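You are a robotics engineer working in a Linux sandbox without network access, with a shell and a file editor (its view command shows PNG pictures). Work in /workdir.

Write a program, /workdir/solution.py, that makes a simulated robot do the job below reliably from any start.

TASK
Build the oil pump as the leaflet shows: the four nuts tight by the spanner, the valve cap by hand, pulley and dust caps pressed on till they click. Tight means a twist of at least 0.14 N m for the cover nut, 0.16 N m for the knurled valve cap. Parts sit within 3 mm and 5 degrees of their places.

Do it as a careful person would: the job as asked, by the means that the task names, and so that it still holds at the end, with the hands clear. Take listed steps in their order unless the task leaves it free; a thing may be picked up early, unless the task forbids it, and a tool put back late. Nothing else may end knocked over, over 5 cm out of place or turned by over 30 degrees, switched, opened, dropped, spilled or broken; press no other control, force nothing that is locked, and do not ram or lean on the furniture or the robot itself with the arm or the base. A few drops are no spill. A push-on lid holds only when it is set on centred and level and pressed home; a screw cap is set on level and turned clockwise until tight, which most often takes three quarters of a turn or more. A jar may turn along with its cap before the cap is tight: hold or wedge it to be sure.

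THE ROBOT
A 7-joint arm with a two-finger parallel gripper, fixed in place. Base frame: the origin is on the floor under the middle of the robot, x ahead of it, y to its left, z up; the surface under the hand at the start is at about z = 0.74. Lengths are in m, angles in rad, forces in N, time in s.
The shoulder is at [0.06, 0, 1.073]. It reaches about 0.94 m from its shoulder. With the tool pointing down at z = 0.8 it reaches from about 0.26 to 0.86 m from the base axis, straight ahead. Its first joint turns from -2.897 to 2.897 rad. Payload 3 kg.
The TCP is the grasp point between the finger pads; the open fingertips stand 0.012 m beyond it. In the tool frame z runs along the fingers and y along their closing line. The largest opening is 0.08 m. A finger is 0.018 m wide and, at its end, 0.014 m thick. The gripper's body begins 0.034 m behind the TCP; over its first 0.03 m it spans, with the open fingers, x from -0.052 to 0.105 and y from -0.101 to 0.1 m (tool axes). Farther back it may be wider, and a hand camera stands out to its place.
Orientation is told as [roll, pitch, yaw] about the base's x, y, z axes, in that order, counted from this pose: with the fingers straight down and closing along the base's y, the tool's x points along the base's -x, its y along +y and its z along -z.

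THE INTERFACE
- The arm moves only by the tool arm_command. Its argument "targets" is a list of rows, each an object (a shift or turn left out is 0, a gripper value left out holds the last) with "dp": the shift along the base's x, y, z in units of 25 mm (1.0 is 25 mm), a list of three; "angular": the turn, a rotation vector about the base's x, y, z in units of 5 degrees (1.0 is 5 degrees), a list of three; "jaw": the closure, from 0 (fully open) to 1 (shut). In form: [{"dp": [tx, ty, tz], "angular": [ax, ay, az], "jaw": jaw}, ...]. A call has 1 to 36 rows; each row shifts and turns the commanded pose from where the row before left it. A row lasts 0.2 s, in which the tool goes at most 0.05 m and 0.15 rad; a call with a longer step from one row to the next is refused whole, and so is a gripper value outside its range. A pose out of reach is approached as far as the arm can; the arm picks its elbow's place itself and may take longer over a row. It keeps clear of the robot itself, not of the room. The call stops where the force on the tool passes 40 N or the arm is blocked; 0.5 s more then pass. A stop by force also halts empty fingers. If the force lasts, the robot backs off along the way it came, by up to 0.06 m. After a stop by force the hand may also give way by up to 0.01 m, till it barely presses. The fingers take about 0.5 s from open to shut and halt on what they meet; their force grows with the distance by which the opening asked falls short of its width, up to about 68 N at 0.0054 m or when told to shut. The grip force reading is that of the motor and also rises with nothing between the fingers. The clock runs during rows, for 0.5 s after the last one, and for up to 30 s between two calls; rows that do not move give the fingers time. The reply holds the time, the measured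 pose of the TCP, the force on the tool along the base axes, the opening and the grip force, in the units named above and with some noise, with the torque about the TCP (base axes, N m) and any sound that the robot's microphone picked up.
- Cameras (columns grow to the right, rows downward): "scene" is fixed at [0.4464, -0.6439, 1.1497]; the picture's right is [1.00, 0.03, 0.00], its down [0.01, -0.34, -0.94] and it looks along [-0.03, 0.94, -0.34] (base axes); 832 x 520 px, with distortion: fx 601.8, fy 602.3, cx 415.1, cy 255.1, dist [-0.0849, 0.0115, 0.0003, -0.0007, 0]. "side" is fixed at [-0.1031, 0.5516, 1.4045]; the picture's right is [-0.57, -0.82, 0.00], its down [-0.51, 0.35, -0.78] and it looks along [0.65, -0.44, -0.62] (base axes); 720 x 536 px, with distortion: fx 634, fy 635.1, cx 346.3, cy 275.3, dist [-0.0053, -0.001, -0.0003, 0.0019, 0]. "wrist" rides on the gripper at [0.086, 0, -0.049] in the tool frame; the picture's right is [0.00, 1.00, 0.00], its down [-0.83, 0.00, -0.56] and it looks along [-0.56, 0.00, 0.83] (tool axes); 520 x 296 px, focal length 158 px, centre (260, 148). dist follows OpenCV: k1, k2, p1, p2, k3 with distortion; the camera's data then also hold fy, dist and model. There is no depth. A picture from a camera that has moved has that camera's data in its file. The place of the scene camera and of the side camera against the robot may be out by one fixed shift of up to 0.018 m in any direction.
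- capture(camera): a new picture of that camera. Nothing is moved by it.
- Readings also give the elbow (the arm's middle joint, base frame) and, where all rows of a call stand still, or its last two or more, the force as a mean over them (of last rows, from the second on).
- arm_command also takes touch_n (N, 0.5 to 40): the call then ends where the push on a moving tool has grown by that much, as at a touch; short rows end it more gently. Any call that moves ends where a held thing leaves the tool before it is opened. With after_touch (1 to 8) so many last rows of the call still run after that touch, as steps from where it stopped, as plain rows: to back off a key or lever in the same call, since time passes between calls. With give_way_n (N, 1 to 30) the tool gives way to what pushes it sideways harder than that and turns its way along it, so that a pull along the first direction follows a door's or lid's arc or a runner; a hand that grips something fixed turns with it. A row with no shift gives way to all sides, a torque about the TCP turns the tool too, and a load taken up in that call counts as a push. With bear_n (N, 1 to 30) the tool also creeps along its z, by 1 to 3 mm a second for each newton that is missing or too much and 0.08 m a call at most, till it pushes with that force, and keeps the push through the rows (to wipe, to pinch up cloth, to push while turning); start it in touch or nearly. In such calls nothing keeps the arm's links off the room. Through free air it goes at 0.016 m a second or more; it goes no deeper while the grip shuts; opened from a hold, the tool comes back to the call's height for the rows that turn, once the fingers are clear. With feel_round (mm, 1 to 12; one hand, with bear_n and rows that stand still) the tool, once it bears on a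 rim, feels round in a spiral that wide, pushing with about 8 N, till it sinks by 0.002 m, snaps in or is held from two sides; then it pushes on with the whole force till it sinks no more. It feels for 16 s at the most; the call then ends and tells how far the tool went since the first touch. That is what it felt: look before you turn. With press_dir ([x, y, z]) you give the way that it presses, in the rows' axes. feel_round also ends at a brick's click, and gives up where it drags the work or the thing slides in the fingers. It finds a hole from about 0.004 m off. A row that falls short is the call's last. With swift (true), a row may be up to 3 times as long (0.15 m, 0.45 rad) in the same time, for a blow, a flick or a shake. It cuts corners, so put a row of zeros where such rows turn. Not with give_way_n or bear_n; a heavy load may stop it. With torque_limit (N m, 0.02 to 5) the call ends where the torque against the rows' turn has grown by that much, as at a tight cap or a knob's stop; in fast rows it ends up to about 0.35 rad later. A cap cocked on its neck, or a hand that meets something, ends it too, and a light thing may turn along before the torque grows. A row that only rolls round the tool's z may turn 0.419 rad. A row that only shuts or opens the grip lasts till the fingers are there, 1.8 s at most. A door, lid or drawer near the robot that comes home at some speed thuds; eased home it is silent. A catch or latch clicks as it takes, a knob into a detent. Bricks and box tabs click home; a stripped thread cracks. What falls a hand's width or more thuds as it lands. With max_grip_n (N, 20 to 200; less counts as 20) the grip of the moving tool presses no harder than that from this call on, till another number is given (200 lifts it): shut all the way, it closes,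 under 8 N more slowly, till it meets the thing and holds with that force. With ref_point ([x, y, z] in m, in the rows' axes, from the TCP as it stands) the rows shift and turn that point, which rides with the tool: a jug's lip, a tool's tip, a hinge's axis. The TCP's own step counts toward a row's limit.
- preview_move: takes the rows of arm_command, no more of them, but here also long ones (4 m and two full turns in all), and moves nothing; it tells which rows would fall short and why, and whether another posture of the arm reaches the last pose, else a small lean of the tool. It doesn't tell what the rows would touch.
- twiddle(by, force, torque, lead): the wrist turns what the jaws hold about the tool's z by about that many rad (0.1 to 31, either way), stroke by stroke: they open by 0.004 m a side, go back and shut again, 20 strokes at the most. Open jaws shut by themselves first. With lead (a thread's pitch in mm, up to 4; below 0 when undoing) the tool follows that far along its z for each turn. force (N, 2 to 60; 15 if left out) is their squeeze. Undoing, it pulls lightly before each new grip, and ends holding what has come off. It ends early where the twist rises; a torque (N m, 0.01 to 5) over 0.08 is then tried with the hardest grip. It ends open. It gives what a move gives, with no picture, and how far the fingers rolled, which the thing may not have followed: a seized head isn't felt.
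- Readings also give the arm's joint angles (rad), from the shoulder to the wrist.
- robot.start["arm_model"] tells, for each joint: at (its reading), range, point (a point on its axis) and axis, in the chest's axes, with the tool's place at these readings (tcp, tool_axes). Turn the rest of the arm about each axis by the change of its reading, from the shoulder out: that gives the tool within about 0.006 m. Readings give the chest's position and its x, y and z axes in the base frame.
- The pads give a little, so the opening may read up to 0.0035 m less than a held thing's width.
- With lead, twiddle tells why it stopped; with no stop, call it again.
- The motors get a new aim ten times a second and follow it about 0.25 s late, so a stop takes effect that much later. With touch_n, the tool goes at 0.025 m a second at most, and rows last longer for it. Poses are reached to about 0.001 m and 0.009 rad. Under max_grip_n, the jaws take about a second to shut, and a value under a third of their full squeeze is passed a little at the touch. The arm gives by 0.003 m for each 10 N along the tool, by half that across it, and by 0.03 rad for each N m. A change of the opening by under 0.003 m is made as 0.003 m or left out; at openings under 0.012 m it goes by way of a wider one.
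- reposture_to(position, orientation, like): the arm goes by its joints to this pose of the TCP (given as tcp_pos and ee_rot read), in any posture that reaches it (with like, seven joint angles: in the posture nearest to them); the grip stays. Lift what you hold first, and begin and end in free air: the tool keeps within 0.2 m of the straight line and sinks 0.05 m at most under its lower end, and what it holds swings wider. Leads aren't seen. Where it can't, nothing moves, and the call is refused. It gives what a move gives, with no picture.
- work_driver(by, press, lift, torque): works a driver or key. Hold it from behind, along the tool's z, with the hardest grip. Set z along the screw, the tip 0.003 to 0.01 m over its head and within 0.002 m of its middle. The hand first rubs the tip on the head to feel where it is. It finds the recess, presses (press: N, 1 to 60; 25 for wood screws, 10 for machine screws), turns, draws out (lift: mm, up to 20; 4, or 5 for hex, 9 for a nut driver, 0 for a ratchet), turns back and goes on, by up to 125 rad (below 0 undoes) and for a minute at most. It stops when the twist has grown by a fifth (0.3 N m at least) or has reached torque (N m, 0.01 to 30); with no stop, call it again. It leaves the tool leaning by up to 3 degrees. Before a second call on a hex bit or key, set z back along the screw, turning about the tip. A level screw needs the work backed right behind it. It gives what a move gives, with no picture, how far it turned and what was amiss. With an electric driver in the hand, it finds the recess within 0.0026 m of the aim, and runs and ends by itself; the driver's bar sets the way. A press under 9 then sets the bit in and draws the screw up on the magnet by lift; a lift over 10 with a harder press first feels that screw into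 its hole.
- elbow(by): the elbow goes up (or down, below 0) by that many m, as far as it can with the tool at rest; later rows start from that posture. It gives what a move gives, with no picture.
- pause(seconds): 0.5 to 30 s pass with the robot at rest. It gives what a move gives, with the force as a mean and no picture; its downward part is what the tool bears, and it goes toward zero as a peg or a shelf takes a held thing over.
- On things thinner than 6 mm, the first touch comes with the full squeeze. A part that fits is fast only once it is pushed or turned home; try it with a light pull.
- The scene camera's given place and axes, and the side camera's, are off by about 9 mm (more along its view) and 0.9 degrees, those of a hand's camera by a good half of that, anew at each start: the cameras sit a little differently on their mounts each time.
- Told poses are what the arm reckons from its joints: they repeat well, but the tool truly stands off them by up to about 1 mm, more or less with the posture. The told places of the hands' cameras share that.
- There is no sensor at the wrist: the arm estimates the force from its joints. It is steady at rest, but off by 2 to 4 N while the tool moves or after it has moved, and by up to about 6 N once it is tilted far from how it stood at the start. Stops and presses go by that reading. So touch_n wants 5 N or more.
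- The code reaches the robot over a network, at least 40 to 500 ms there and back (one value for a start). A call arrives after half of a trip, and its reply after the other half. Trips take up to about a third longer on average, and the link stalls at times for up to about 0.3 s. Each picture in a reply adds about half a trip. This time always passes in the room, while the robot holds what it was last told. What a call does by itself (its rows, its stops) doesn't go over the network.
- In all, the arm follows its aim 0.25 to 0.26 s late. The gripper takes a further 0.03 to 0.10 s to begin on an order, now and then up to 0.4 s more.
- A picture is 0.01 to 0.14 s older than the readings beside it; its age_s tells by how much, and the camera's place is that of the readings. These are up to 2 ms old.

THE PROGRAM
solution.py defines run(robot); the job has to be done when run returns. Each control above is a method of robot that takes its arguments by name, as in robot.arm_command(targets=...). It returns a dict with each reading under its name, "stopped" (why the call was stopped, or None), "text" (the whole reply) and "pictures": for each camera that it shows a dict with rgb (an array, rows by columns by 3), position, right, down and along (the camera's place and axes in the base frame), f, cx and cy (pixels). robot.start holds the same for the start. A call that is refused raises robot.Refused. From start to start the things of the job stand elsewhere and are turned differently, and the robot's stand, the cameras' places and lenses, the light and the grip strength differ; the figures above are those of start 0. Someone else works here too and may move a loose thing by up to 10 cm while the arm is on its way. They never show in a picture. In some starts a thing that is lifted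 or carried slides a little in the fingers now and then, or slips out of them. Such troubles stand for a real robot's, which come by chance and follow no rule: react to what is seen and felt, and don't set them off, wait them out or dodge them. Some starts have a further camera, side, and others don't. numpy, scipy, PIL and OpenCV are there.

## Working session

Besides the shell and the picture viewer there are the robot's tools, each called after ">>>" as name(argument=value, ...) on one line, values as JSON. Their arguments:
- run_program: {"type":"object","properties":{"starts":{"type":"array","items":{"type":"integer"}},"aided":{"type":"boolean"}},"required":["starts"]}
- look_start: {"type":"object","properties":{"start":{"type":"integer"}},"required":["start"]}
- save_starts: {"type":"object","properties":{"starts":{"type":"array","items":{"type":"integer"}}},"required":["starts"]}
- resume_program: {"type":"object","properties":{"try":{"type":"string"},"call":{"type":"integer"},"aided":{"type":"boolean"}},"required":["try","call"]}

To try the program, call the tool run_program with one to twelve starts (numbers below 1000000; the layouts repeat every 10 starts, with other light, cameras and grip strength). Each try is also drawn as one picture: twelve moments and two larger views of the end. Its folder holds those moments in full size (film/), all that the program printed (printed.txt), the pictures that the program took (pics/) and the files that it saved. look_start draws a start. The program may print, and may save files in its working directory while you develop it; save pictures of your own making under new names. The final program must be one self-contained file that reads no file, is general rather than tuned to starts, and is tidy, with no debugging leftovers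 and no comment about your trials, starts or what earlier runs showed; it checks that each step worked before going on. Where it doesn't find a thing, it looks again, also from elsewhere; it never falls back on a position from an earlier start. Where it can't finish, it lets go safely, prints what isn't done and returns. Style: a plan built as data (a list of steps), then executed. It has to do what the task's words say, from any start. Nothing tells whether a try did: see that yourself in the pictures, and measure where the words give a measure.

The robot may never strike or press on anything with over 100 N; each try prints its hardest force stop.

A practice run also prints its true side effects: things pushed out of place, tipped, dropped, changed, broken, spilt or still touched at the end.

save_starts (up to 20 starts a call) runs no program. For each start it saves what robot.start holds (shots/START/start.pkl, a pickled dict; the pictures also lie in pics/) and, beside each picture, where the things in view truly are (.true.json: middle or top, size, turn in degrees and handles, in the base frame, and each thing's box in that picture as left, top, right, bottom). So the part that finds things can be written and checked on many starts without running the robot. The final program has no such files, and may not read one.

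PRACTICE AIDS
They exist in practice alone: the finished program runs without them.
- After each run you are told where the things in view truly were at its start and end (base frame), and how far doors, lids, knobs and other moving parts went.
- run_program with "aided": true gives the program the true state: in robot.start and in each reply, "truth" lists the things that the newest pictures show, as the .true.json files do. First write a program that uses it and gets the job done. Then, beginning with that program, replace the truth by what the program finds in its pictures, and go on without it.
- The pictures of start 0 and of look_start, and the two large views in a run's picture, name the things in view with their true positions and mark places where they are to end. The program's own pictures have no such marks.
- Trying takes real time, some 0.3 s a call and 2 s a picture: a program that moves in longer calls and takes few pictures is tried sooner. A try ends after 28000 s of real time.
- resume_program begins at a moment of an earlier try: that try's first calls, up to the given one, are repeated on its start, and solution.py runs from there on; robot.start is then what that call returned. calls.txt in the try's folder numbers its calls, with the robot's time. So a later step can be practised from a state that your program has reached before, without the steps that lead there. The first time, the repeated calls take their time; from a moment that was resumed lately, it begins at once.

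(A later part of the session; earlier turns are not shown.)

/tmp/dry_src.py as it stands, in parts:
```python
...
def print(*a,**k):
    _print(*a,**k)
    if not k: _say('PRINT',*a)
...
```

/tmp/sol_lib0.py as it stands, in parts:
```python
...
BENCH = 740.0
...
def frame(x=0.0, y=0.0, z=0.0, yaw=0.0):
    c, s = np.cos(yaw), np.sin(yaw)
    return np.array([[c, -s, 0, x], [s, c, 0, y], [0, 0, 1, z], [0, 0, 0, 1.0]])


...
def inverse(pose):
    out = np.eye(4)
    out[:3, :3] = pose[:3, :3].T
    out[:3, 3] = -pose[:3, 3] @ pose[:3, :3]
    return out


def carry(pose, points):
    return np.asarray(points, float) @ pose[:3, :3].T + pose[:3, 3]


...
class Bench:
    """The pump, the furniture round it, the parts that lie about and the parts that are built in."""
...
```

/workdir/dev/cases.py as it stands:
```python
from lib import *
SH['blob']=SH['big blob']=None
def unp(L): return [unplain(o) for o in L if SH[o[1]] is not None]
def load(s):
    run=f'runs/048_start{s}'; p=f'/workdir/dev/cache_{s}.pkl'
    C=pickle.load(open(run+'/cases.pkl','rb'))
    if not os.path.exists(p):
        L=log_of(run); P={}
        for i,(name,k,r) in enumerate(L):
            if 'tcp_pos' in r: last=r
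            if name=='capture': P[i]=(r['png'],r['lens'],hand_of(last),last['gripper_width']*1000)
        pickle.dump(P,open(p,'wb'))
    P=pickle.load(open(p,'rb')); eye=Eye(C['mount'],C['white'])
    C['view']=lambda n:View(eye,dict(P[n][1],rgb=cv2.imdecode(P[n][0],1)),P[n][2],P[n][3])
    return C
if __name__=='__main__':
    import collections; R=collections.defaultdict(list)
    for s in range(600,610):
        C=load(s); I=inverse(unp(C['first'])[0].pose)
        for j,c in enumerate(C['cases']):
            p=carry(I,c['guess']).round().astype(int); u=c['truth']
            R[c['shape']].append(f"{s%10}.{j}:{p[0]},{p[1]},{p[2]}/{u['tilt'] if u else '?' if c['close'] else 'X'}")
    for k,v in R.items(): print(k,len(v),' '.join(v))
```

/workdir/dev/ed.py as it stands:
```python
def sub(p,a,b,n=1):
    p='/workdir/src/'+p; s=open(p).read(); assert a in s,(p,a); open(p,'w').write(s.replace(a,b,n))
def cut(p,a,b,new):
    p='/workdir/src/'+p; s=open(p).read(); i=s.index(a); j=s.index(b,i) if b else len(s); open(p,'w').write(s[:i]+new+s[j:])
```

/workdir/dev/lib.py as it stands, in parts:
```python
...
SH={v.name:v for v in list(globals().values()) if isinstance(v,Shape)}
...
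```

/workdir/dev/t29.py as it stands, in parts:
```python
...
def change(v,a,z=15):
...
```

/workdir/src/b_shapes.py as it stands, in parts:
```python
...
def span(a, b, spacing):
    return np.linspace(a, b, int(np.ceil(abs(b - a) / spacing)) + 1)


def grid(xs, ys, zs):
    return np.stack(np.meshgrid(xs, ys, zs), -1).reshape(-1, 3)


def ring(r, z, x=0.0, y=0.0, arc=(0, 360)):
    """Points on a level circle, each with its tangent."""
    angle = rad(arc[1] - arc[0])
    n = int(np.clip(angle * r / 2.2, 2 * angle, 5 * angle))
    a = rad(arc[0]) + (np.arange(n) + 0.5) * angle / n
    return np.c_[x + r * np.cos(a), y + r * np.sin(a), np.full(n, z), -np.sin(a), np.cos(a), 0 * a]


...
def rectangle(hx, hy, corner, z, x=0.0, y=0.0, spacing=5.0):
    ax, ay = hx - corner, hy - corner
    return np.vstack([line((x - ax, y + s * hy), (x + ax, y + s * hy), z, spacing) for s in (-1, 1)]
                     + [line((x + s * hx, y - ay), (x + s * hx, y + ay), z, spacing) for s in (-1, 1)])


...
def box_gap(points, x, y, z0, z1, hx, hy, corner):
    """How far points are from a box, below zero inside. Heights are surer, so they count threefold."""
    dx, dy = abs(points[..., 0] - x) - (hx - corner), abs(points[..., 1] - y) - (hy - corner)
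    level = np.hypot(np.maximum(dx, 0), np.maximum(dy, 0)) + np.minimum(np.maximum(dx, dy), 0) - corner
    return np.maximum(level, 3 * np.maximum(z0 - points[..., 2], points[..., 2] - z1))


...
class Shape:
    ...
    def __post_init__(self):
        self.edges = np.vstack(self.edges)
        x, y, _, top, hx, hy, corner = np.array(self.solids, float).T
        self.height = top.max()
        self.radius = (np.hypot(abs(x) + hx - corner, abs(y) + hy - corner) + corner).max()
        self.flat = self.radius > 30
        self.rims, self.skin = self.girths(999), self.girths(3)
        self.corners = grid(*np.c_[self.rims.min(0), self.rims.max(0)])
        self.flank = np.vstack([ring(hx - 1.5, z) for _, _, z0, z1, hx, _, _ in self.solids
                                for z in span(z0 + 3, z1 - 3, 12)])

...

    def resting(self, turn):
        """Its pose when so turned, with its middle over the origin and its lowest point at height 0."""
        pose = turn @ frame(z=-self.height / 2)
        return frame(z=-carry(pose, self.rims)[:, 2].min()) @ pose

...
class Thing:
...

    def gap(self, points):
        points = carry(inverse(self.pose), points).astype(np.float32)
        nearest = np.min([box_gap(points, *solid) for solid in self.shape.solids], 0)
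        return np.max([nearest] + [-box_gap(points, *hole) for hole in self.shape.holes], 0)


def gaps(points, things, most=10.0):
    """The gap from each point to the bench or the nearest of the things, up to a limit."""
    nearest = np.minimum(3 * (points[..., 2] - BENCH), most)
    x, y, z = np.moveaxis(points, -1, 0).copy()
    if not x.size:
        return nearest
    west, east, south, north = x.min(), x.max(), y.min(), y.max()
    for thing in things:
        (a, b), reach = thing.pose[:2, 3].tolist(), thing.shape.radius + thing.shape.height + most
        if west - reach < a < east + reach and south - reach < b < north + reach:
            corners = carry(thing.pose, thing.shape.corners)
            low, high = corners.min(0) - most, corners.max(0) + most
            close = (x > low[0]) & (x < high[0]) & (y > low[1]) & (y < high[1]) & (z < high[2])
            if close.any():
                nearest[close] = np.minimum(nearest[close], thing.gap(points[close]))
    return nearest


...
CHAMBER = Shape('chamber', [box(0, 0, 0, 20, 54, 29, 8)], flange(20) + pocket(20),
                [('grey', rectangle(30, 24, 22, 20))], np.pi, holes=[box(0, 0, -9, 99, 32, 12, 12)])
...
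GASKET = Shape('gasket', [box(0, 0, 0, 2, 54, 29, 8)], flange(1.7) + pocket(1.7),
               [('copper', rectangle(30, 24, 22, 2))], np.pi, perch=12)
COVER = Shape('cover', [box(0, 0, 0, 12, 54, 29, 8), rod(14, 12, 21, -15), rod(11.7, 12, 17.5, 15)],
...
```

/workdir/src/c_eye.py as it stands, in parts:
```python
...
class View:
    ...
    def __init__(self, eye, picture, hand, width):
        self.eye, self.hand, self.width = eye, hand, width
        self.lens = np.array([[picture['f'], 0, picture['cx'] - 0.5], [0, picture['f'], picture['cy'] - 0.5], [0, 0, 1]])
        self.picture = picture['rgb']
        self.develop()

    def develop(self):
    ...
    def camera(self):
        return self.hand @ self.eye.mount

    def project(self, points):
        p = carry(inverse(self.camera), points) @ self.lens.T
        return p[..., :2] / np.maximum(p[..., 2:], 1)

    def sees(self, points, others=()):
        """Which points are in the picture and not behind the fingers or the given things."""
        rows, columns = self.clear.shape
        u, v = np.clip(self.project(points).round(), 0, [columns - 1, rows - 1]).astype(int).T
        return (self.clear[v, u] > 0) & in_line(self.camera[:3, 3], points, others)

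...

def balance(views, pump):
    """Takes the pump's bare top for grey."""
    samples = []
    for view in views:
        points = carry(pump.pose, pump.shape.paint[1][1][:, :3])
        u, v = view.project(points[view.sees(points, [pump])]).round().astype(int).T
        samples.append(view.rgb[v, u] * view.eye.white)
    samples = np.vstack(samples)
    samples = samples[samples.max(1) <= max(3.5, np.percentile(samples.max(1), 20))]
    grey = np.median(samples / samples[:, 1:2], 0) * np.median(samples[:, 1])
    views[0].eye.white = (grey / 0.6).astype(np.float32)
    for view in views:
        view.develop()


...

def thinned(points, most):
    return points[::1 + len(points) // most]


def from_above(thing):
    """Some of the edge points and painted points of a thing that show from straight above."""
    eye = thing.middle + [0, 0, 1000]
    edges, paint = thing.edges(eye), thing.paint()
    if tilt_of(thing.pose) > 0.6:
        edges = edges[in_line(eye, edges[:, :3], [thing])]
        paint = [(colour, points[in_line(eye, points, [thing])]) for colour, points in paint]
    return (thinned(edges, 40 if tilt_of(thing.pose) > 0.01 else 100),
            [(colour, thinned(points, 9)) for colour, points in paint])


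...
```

View /workdir/v/a.png

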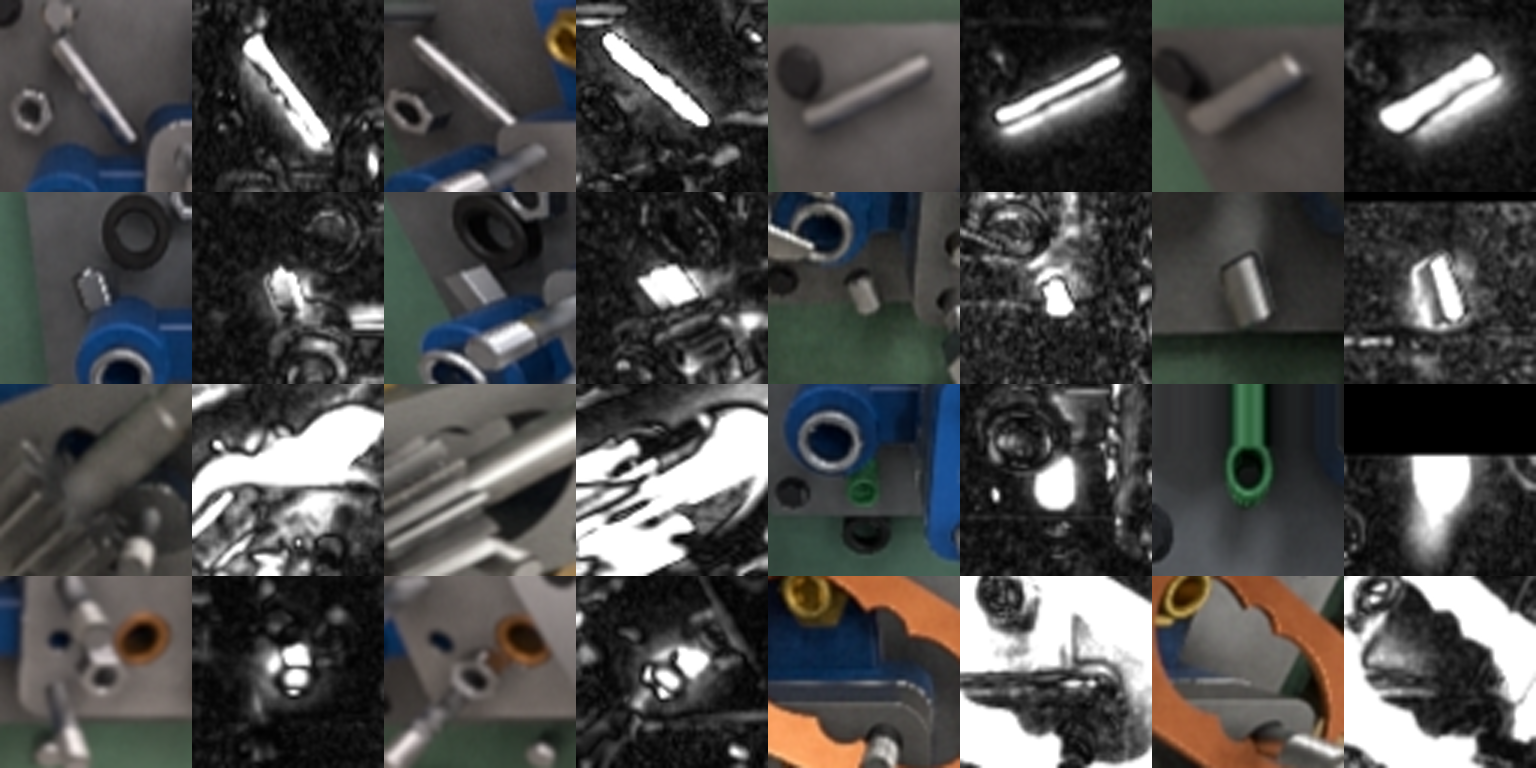

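```bash
cd /workdir; python3 - <<'E'
import sys; sys.path.insert(0,'/workdir/dev')
from ed import *
# shapes: points inside
sub('b_shapes.py','''        self.flank = np.vstack(''','''        inside = grid(*[span(a + 1, b - 1, 2.5) for a, b in zip(self.rims.min(0), self.rims.max(0))]) if self.radius < 100 else self.rims
        self.core = thinned(np.random.default_rng(0).permutation(inside[self.gap(inside) < -0.9]), 80)
        self.flank = np.vstack(''')
sub('b_shapes.py','''    def resting(self, turn):''','''    def gap(self, points):
        nearest = np.min([box_gap(points, *solid) for solid in self.solids], 0)
        return np.max([nearest] + [-box_gap(points, *hole) for hole in self.holes], 0)

    def resting(self, turn):''')
cut('b_shapes.py','''        points = carry(inverse(self.pose), points).astype(np.float32)''','''

def gaps(''','''        return self.shape.gap(carry(inverse(self.pose), points).astype(np.float32))
''')
cut('c_eye.py','def thinned(','def from_above','')
sub('b_shapes.py','def ring(r, z','''def thinned(points, most):
    return points[::1 + len(points) // most]


def ring(r, z''')
sub('b_shapes.py','''('copper', rectangle(30, 24, 22, 2))], np.pi, perch=12)''','''('copper', rectangle(30, 24, 22, 2))], np.pi, perch=12, holes=CHAMBER.holes)''')
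sub('c_eye.py','''        self.picture = picture['rgb']
''','''        self.picture = picture['rgb']
        self.change = None          # from 0 to 1 for each pixel, if it has been compared with an earlier view
''')
sub('c_eye.py','''    def sees(self, points''','''    def compare(self, earlier, shifted):
        """Notes what has changed since a view from the same place. Shadows and known shifts count for little."""
        here, there = (view.lens @ (inverse(view.camera) @ frame(z=BENCH + 15))[:3, [0, 1, 3]] for view in (self, earlier))
        before, clear = (cv2.warpPerspective(image, here @ np.linalg.inv(there), self.clear.shape[::-1])
                         for image in (earlier.rgb, earlier.clear))
        self.clear = self.clear & cv2.erode(clear, None)
        now, before = (np.log(cv2.GaussianBlur(image, (0, 0), 0.6) + 0.02) for image in (self.rgb, before))
        gain = now - before - np.median((now - before)[self.clear > 0], 0)
        light = gain.mean(-1)
        amount = np.maximum(2 * light, -0.7 * light) + 3.3 * np.linalg.norm(gain - light[..., None], axis=-1)
        blur = cv2.morphologyEx(before, cv2.MORPH_GRADIENT, np.ones((3, 3))).max(-1)
        self.change = np.clip(1.6 * amount / (1 + 1.2 * blur) - 0.25, 0, 1)
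        for thing in shifted:
            hull = cv2.convexHull(self.project(carry(thing.pose, thing.shape.rims)).round().astype(np.int32))
            mask = cv2.dilate(cv2.fillConvexPoly(np.zeros_like(self.clear), hull, 1), None, iterations=2)
            self.change[mask > 0] *= 0.6

    def sees(self, points''')
sub('c_eye.py','''def balance(views, pump):''','''def novelty(views, thing, others=()):
    """The share of a thing that lies where the views have changed."""
    points, shares = carry(thing.pose, thing.shape.core), [[0.0] * 10]
    for view in views:
        u, v = view.project(points[view.sees(points, others)]).round().astype(int).T
        shares.append(view.change[v, u])
    return np.concatenate(shares).mean()


def balance(views, pump):''')
E
cat > dev/t30.py <<'E'
from cases import *
def setup(C,c):
    T=unp(c['now']); B=Bench(T[0]); B.fixed=T[:4]; B.built=T[4:]; V=[]
    for a,n,first in c['pairs']:
        v=C['view'](n); S=unp(C['first'] if first else c['snap'])
        same=lambda t,L:any(u.shape is t.shape and np.linalg.norm(u.middle-t.middle)<2 for u in L)
        v.compare(C['view'](a),[t for t in S if not same(t,T)]+[t for t in T if not same(t,S)]); V.append(v)
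    return B,V
def hull(B,V,shape,centre,half=170,step=2.):
    """places where the views agree on a change"""
    xs=np.arange(-half,half+1,step); P=carry(centre,grid(xs,xs,[0])); found=[]
    r=min(shape.radius,shape.height/2,12) if not shape.flat else 12
    for z in np.arange(4,112,4):
        P[:,2]=BENCH+z; S=W=0
        for v in V:
            uv=v.project(P).reshape(len(xs),len(xs),2).astype(np.float32); d=P-v.camera[:3,3]
            w=(np.maximum(1-(d[:,0]**2+d[:,1]**2)/d[:,2]**2/3,0)).reshape(len(xs),-1)*cv2.remap(v.clear,uv[...,0],uv[...,1],0)
            S=S+w*cv2.remap(v.change,uv[...,0],uv[...,1],1); W=W+w
        found.append(cv2.GaussianBlur(S/(W+.3),(0,0),max(r,5)/step/1.7))
    F=np.array(found); k,i,j=np.unravel_index(F.argmax(),F.shape)
    return carry(centre,[xs[j],xs[i],0])*[1,1,0]+[0,0,BENCH+4+4*k],F.max()
if __name__=='__main__':
  for s in range(600,610):
    C=load(s); out=[]
    for j,c in enumerate(C['cases']):
        if not c['truth'] or c['guess'][2]<700: continue
        B,V=setup(C,c); sh=SH[c['shape']]; t0=time.time()
        p,sc=hull(B,V,sh,frame(*(c['guess'][:2]+c['place'][:2,3])/2)); e=p-c['guess']
        out.append(f"{j}:{sh.name[:4]} {np.hypot(*e[:2]):.0f},{e[2]:.0f} {sc:.2f}")
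    print(s,' | '.join(out),round(time.time()-t0,1))
E
python3 dev/t30.py
```

```text
600 0:bush 2,-5 0.94 | 1:bush 1,-5 0.89 | 2:dowe 7,0 0.84 | 3:dowe 83,-21 0.82 | 4:cham 35,-18 0.89 | 5:long 84,-60 0.67 | 6:shor 175,-12 0.86 | 7:gask 40,1 0.89 | 8:nut 1,7 0.86 | 11:spri 29,53 0.82 0.2
601 0:cham 35,-16 0.91 | 1:long 14,-20 0.90 | 2:shor 111,-55 0.74 | 3:gask 60,-15 0.75 | 4:cove 36,-22 0.96 | 5:nut 60,-11 0.85 | 6:nut 1,0 0.80 | 7:nut 95,-43 0.86 | 9:pist 140,-14 0.75 0.3
602 0:long 68,-35 0.33 | 1:shor 9,-13 0.92 | 2:gask 39,-15 0.90 | 3:nut 100,13 0.73 | 4:nut 199,-83 0.70 | 5:nut 85,59 0.71 | 6:nut 2,3 0.90 | 8:pist 188,12 0.73 | 9:spri 114,5 0.92 | 11:seal 4,1 0.90 0.2
603 0:gask 49,-7 0.90 | 1:cove 34,-6 0.95 | 2:nut 35,1 0.81 | 3:nut 2,-1 0.92 | 4:nut 127,29 0.74 | 5:nut 1,1 0.90 | 7:spri 3,3 0.89 | 9:seal 158,87 0.60 0.2
604 0:nut 2,-1 0.84 | 1:nut 1,-1 0.93 | 2:nut 1,3 0.91 | 3:nut 129,65 0.77 | 5:pist 230,44 0.54 | 6:spri 163,-17 0.76 | 8:seal 2,-3 0.93 0.2
605 0:nut 2,-1 0.91 | 1:nut 1,1 0.90 | 2:nut 1,-2 0.86 | 3:nut 108,-11 0.77 | 5:pist 3,-2 0.92 | 6:spri 2,3 0.88 | 8:seal 5,1 0.64 0.2
606 0:bush 2,-5 0.89 | 1:bush 3,3 0.89 | 2:dowe 109,-27 0.74 | 3:dowe 121,-10 0.77 | 4:long 18,-10 0.92 | 5:shor 80,-15 0.80 | 6:gask 61,-23 0.78 | 7:cove 22,-29 0.95 | 9:pist 232,8 0.76 | 10:spri 1,1 0.92 | 12:seal 197,19 0.82 0.2
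607 0:shor 115,-46 0.72 | 1:gask 43,1 0.90 | 2:cove 35,-21 0.96 | 3:nut 2,-1 0.93 | 4:nut 58,-7 0.88 | 5:nut 123,-83 0.75 | 6:nut 123,-11 0.84 | 8:pist 1,0 0.90 | 9:spri 2,1 0.92 | 11:seal 1,-1 0.92 0.2
608 0:nut 1,-2 0.90 | 1:nut 2,3 0.91 | 2:nut 1,3 0.93 | 3:nut 2,1 0.69 | 5:spri 3,-3 0.87 0.2
609 0:dowe 154,-49 0.70 | 1:dowe 79,-10 0.75 | 2:cham 40,-17 0.91 | 3:long 156,-31 0.72 | 4:shor 6,-13 0.95 | 5:gask 36,-18 0.92 | 6:cove 19,-33 0.95 | 7:nut 112,-11 0.78 | 8:nut 90,-11 0.79 | 9:nut 145,-41 0.79 | 10:nut 4,1 0.78 | 12:pist 1,-2 0.88 | 13:spri 2,-1 0.94 | 15:seal 2,-1 0.96 0.2
```

```bash
cd /workdir; ls; wc -l src/*.py; ls dev; cat dev/build.sh
```

```text
dev
pics
runs
shots
solution.py
src
start0
v
   72 src/a_geometry.py
  234 src/b_shapes.py
  324 src/c_eye.py
  131 src/d_arm.py
  159 src/e_bench.py
  135 src/f_grips.py
  256 src/g_hand.py
  344 src/h_job.py
   49 src/i_plan.py
 1704 total
ba0.py
ba1.py
ba2.py
ba3.py
ba4.py
ba5.py
build.sh
cache_600.pkl
cache_601.pkl
cache_602.pkl
cache_603.pkl
cache_604.pkl
cache_605.pkl
cache_606.pkl
cache_607.pkl
cache_608.pkl
cache_609.pkl
cases.py
collect.py
crops.py
dry.py
ed.py
exp.py
geo.py
init0.pkl
inject.py
lib.py
log.sh
motion.py
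old
par0.pkl
par1.pkl
rec.py
resume.sh
snaps.py
t1.py
t10.py
t11.py
t12.py
t13.py
t14.py
t15.py
t16.py
t17.py
t18.py
t19.py
t2.py
t20.py
t21.py
t22.py
t23.py
t24.py
t25.py
t26.py
t27.py
t28.py
t29.py
t3.py
t30.py
t4.py
t5.py
t6.py
t7.py
t8.py
t9.py
tri0.py
util.py
worlds
x1.py
#!/bin/bash
cd /workdir; if [ "$1" = final ]; then cat src/*.py > solution.py; else cat src/*.py dev/rec.py $@ > solution.py; fi; python3 -m py_compile solution.py && wc -l solution.py; rm -rf __pycache__
```

```bash
cd /workdir; cat src/a_geometry.py src/b_shapes.py
```

```text
"""Builds the oil pump with the wrist camera as the only eye.

Lengths are in mm and angles in rad. Poses are 4 x 4 matrices in the base frame. The hand frame
sits at the TCP with z up the fingers, y along their closing line and the camera on its -x side.
The pump frame sits on the bench under the gear bores, +x toward the valve, the ports at -y.
"""
from dataclasses import dataclass, field
from itertools import product

import cv2
import numpy as np
from scipy.ndimage import maximum_filter1d
from scipy.spatial.transform import Rotation

BENCH = 740.0
SHOULDER = np.array([60.0, 0.0, 1073.0])
rad = np.radians


class Trouble(Exception):
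    """A step did not come out as it should."""


# ---------------------------------------------------------------- poses

def frame(x=0.0, y=0.0, z=0.0, yaw=0.0):
    c, s = np.cos(yaw), np.sin(yaw)
    return np.array([[c, -s, 0, x], [s, c, 0, y], [0, 0, 1, z], [0, 0, 0, 1.0]])


def turned(x=0.0, y=0.0, z=0.0):
    pose = np.eye(4)
    pose[:3, :3] = Rotation.from_rotvec([x, y, z]).as_matrix()
    return pose


def inverse(pose):
    out = np.eye(4)
    out[:3, :3] = pose[:3, :3].T
    out[:3, 3] = -pose[:3, 3] @ pose[:3, :3]
    return out


def carry(pose, points):
    return np.asarray(points, float) @ pose[:3, :3].T + pose[:3, 3]


def wrap(angle, period=2 * np.pi):
    return (angle + period / 2) % period - period / 2


def yaw_of(pose):
    return np.arctan2(pose[1, 0] - pose[0, 1], pose[0, 0] + pose[1, 1])


def tilt_of(pose):
    return np.arccos(np.clip(pose[2, 2], -1, 1))


def turn_between(a, b):
    return Rotation.from_matrix(b[:3, :3] @ a[:3, :3].T).as_rotvec()


def apart(a, b):
    """Level distance between two poses."""
    return np.hypot(*(a[:2, 3] - b[:2, 3]))


def at_height(pose, z):
    return frame(z=z - pose[2, 3]) @ pose


# ---------------------------------------------------------------- what the things look like

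def span(a, b, spacing):
    return np.linspace(a, b, int(np.ceil(abs(b - a) / spacing)) + 1)


def grid(xs, ys, zs):
    return np.stack(np.meshgrid(xs, ys, zs), -1).reshape(-1, 3)


def thinned(points, most):
    return points[::1 + len(points) // most]


def ring(r, z, x=0.0, y=0.0, arc=(0, 360)):
    """Points on a level circle, each with its tangent."""
    angle = rad(arc[1] - arc[0])
    n = int(np.clip(angle * r / 2.2, 2 * angle, 5 * angle))
    a = rad(arc[0]) + (np.arange(n) + 0.5) * angle / n
    return np.c_[x + r * np.cos(a), y + r * np.sin(a), np.full(n, z), -np.sin(a), np.cos(a), 0 * a]


def line(a, b, z, spacing=5.0):
    a, b = np.array(a, float), np.array(b, float)
    length = np.linalg.norm(b - a)
    n = max(1, round(length / spacing))
    points = a + (b - a) * (np.arange(n)[:, None] + 0.5) / n
    return np.c_[points, np.full(n, z), np.tile(np.r_[(b - a) / length, 0], (n, 1))]


def rectangle(hx, hy, corner, z, x=0.0, y=0.0, spacing=5.0):
    ax, ay = hx - corner, hy - corner
    return np.vstack([line((x - ax, y + s * hy), (x + ax, y + s * hy), z, spacing) for s in (-1, 1)]
                     + [line((x + s * hx, y - ay), (x + s * hx, y + ay), z, spacing) for s in (-1, 1)])


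def moved(pose, edges):
    return np.c_[carry(pose, edges[:, :3]), edges[:, 3:] @ pose[:3, :3].T]


def around(edges, count):
    return np.vstack([moved(frame(yaw=k * 2 * np.pi / count), edges) for k in range(count)])


def box(x, y, z0, z1, hx, hy, corner=0.0):
    return x, y, z0, z1, hx, hy, corner


def rod(r, z0, z1, x=0.0, y=0.0):
    return box(x, y, z0, z1, r, r, r)


def box_gap(points, x, y, z0, z1, hx, hy, corner):
    """How far points are from a box, below zero inside. Heights are surer, so they count threefold."""
    dx, dy = abs(points[..., 0] - x) - (hx - corner), abs(points[..., 1] - y) - (hy - corner)
    level = np.hypot(np.maximum(dx, 0), np.maximum(dy, 0)) + np.minimum(np.maximum(dx, dy), 0) - corner
    return np.maximum(level, 3 * np.maximum(z0 - points[..., 2], points[..., 2] - z1))


@dataclass(eq=False)
class Shape:
    """A kind of thing, standing upright on its origin."""
    name: str
    solids: list                # upright boxes with rounded corners
    edges: list                 # edges that show in a picture
    paint: list                 # (colour, points that have it)
    period: float = 0.0         # the turn after which it looks the same; 0 if it is round
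    usual: float = 0.85         # how well its edges and colours match in a plain view
    perch: float = 0.0          # its height over a board where it has a hole or rests there
    holes: list = ()
    even: bool = False          # whether it is the same upside down

    def __post_init__(self):
        self.edges = np.vstack(self.edges)
        x, y, _, top, hx, hy, corner = np.array(self.solids, float).T
        self.height = top.max()
        self.radius = (np.hypot(abs(x) + hx - corner, abs(y) + hy - corner) + corner).max()
        self.flat = self.radius > 30
        self.rims, self.skin = self.girths(999), self.girths(3)
        self.corners = grid(*np.c_[self.rims.min(0), self.rims.max(0)])
        inside = grid(*[span(a + 1, b - 1, 2.5) for a, b in zip(self.rims.min(0), self.rims.max(0))]) if self.radius < 100 else self.rims
        self.core = thinned(np.random.default_rng(0).permutation(inside[self.gap(inside) < -0.9]), 80)
        self.flank = np.vstack([ring(hx - 1.5, z) for _, _, z0, z1, hx, _, _ in self.solids
                                for z in span(z0 + 3, z1 - 3, 12)])

    def girths(self, spacing):
        """Points round its solids, at levels that far apart at the most."""
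        return np.vstack([(ring(r, z, x, y) if r == hx else rectangle(hx, hy, 0, z, x, y))[:, :3]
                          for x, y, z0, z1, hx, hy, r in self.solids for z in span(z0, z1, spacing)])

    def gap(self, points):
        nearest = np.min([box_gap(points, *solid) for solid in self.solids], 0)
        return np.max([nearest] + [-box_gap(points, *hole) for hole in self.holes], 0)

    def resting(self, turn):
        """Its pose when so turned, with its middle over the origin and its lowest point at height 0."""
        pose = turn @ frame(z=-self.height / 2)
        return frame(z=-carry(pose, self.rims)[:, 2].min()) @ pose

    def outline(self, eye):
        """The edges, with the sides and feet of the round middle parts as they show from an eye."""
        edges, distance = [self.edges], np.hypot(*eye[:2])
        for x, y, z0, z1, hx, _, r in self.solids:
            if x == y == 0 and r == hx and distance > r + 0.3 * abs(eye[2] - z1):
                z = span(z0 + 2, z1 - 2, 3)
                for a in np.arctan2(eye[1], eye[0]) + np.arccos(r / distance) * np.array([-1, 1]):
                    edges.append(np.c_[np.outer(z * 0 + r, [np.cos(a), np.sin(a)]), z, 0 * z, 0 * z, z * 0 + 1])
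                edges.append(ring(r, z0 + 0.5))
        return np.vstack(edges)


@dataclass(eq=False)
class Thing:
    shape: Shape
    pose: np.ndarray
    score: float = 0.0
    askew: bool = False         # whether it is anything but upright at a known height

    @property
    def middle(self):
        return carry(self.pose, [0, 0, self.shape.height / 2])

    @property
    def top(self):
        return carry(self.pose, self.shape.rims)[:, 2].max()

    def edges(self, eye):
        return moved(self.pose, self.shape.outline(carry(inverse(self.pose), eye)))

    def paint(self):
        flank = [self.shape.flank] if tilt_of(self.pose) > 0.6 and not self.shape.flat else []
        return [(colour, carry(self.pose, np.vstack([points] + flank)[:, :3])) for colour, points in self.shape.paint]

    def gap(self, points):
        return self.shape.gap(carry(inverse(self.pose), points).astype(np.float32))


def gaps(points, things, most=10.0):
    """The gap from each point to the bench or the nearest of the things, up to a limit."""
    nearest = np.minimum(3 * (points[..., 2] - BENCH), most)
    x, y, z = np.moveaxis(points, -1, 0).copy()
    if not x.size:
        return nearest
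    west, east, south, north = x.min(), x.max(), y.min(), y.max()
    for thing in things:
        (a, b), reach = thing.pose[:2, 3].tolist(), thing.shape.radius + thing.shape.height + most
        if west - reach < a < east + reach and south - reach < b < north + reach:
            corners = carry(thing.pose, thing.shape.corners)
            low, high = corners.min(0) - most, corners.max(0) + most
            close = (x > low[0]) & (x < high[0]) & (y > low[1]) & (y < high[1]) & (z < high[2])
            if close.any():
                nearest[close] = np.minimum(nearest[close], thing.gap(points[close]))
    return nearest


AREA = (15, -10, 410, 220)      # middle and half size of the bench's part that is searched, in the pump frame
PLATE_TOP, BOARD_TOP = 10, 14
PUMP_LEVELS = (22, 40, 61, 74, 83)
LEAFLET_LEAN = rad(25)
STUDS = [(42, 19), (-42, -19), (-42, 19), (42, -19)]
VALVE = (81.7, 0)
PORTS = [(22, -50.2), (-22, -50.2)]


def flange(z):
    return ([rectangle(54, 29, 9, z)] + [ring(4.7, z, x, y) for x, y in STUDS]
            + [ring(4.4, z, x) for x in (-42, 42)])


def pocket(z):
    return [ring(18.1, z, 15, arc=(-120, 120)), ring(18.1, z, -15, arc=(60, 300))]


def gear(name, top, end):
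    tooth = [line((13, s * 2), (17.4, s * 0.9), 32.7, 2.2) for s in (-1, 1)]
    tooth += [ring(12, 32.7, arc=(0, 30)), ring(17.6, 32.7, arc=(-15, 15))]
    return Shape(name, [rod(6, 0, top), rod(17, 13, 32.5)], [around(np.vstack(tooth), 12), ring(end, top - 1)],
                 [('grey', ring(9.5, 33)), ('grey', ring(2, top))], rad(30), 0.42, -10)


def board(name, hx, hy):
    return Shape(name, [box(0, 0, 0, 14, hx, hy, 4)], [rectangle(hx, hy, 8, 14, spacing=12)],
                 [('wood', rectangle(hx - 7, hy - 7, 0, 14, spacing=40))], np.pi)


PUMP = Shape(
    'pump',
    [box(14, -10, 0, 10, 100, 62, 6), box(0, 0, 10, 40, 54, 29, 8), box(0, -45, 10, 22, 37.8, 17),
     box(62, 0, 10, 32, 12, 10), rod(14, 10, 44, *VALVE), rod(9.5, 44, 53, *VALVE)]
    + [rod(4, 40, 83, *p) for p in STUDS] + [rod(9.5, 22, 29, *p) for p in PORTS] + [rod(6, 29, 38, *p) for p in PORTS]
    + [rod(7.5, 10, 16, x, y) for x in (-74, 102) for y in (-60, 40)],
    [rectangle(100, 62, 8, 10, 14, -10, 8), rectangle(54, 29.1, 9, 40), ring(6.65, 53, *VALVE), ring(9.4, 53, *VALVE),
     line((-37, -61.8), (37, -61.8), 22)] + [line((x, -61), (x, -33), 22) for x in (-37.8, 37.8)]
    + [ring(9.1, 40, x) for x in (-15, 15)] + [ring(4.05, 40, x) for x in (-42, 42)]
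    + [ring(3.75, 38, *p) for p in PORTS] + [ring(2.95, 83, *p) for p in STUDS],
    [('blue', rectangle(7, 9, 0, 22, 0, -48)), ('grey', rectangle(30, 19, 0, 40, spacing=15))], 2 * np.pi, 0.75,
    holes=[rod(6.7, 20, 99, *VALVE), rod(9.2, 22, 99, -15), rod(9.2, 22, 99, 15)])
WIDE_BOARD = board('wide board', 115, 160)
NARROW_BOARD = board('narrow board', 100, 160)
LEAFLET = Shape('leaflet', [box(0, 40, 0, 300, 600, 40)], [line((-200, 0), (200, 0), 0, 12)],
                [('paper', line((-200, 6), (200, 6), 0, 40))], 2 * np.pi)
BUSH = Shape('bush', [rod(9, 0, 18)], [ring(9, 16.9), ring(6.5, 17.3)], [('bronze', ring(7.7, 18))], even=True)
DOWEL = Shape('dowel', [rod(4, 0, 42)], [ring(3.9, 41)], [('grey', ring(1.5, 42))], usual=0.73, perch=-10, even=True)
CHAMBER = Shape('chamber', [box(0, 0, 0, 20, 54, 29, 8)], flange(20) + pocket(20),
                [('grey', rectangle(30, 24, 22, 20))], np.pi, holes=[box(0, 0, -9, 99, 32, 12, 12)])
LONG_GEAR = gear('long gear', 78, 5)
SHORT_GEAR = gear('short gear', 46, 6)
GASKET = Shape('gasket', [box(0, 0, 0, 2, 54, 29, 8)], flange(1.7) + pocket(1.7),
               [('copper', rectangle(30, 24, 22, 2))], np.pi, perch=12, holes=CHAMBER.holes)
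COVER = Shape('cover', [box(0, 0, 0, 12, 54, 29, 8), rod(14, 12, 21, -15), rod(11.7, 12, 17.5, 15)],
              flange(12) + [ring(14, 21, -15), ring(11.3, 21, -15), ring(11.7, 16, 15)],
              [('blue', rectangle(30, 24, 22, 12))], 2 * np.pi)
NUT = Shape('nut', [rod(7.2, 0, 11)], [around(line((6.5, -3), (6.5, 3), 10.6, 2), 6), ring(4, 11)],
            [('grey', ring(5.4, 11))], rad(60), 0.72, even=True)
PISTON = Shape('piston', [rod(6, 0, 16)], [ring(5.9, 14.7)], [('grey', ring(3, 16))], usual=0.74, even=True)
SPRING = Shape('spring', [rod(6, 0, 23)], [ring(5.8, 22), ring(3.5, 22.7)], [('green', ring(4.7, 23))],
               usual=0.72, even=True)
VALVE_CAP = Shape('valve cap', [rod(13.4, 0, 17)], [ring(12.6, 16.6)], [('brass', ring(8, 17))], usual=0.68)
SEAL = Shape('seal', [rod(11, 0, 10)], [ring(11, 9.2), ring(6.4, 9.5)], [('black', ring(8.7, 10))],
             usual=0.7, even=True)
PULLEY = Shape('pulley', [rod(22, 0, 16)], [ring(22, 15.6), ring(5.1, 16)], [('grey', ring(14, 16))])
DUST_CAP = Shape('dust cap', [rod(9, 0, 14.5)], [ring(9, 13.8)], [('red', ring(5, 14.5))], usual=0.9)

# The spanner's origin is under the middle of its shank, its open jaw at +x.
JAW = frame(62.85, 2.45, 4, rad(15))
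SPANNER = Shape(
    'spanner', [box(-14, 0, 2, 6, 66, 6.5), rod(10.3, 0, 8.7, -88), rod(14.9, 1.5, 6.5, 61.3, 2)],
    [ring(7.24, 8.7, -88), ring(10.24, 8.7, -88, arc=(45, 315)),
     ring(14.85, 6.5, 61.3, 1.98, (55, 140)), ring(14.85, 6.5, 61.3, 1.98, (-135, -25))]
    + [line((-74, s * 5.9), (44, s * 7.1), 5) for s in (-1, 1)]
    + [moved(JAW, line((-3, s * 6.8), (9, s * 6.8), 2.5, 2)) for s in (-1, 1)],
    [('grey', line((-70, 0), (50, 0), 6, 10))], 2 * np.pi, perch=10)
```

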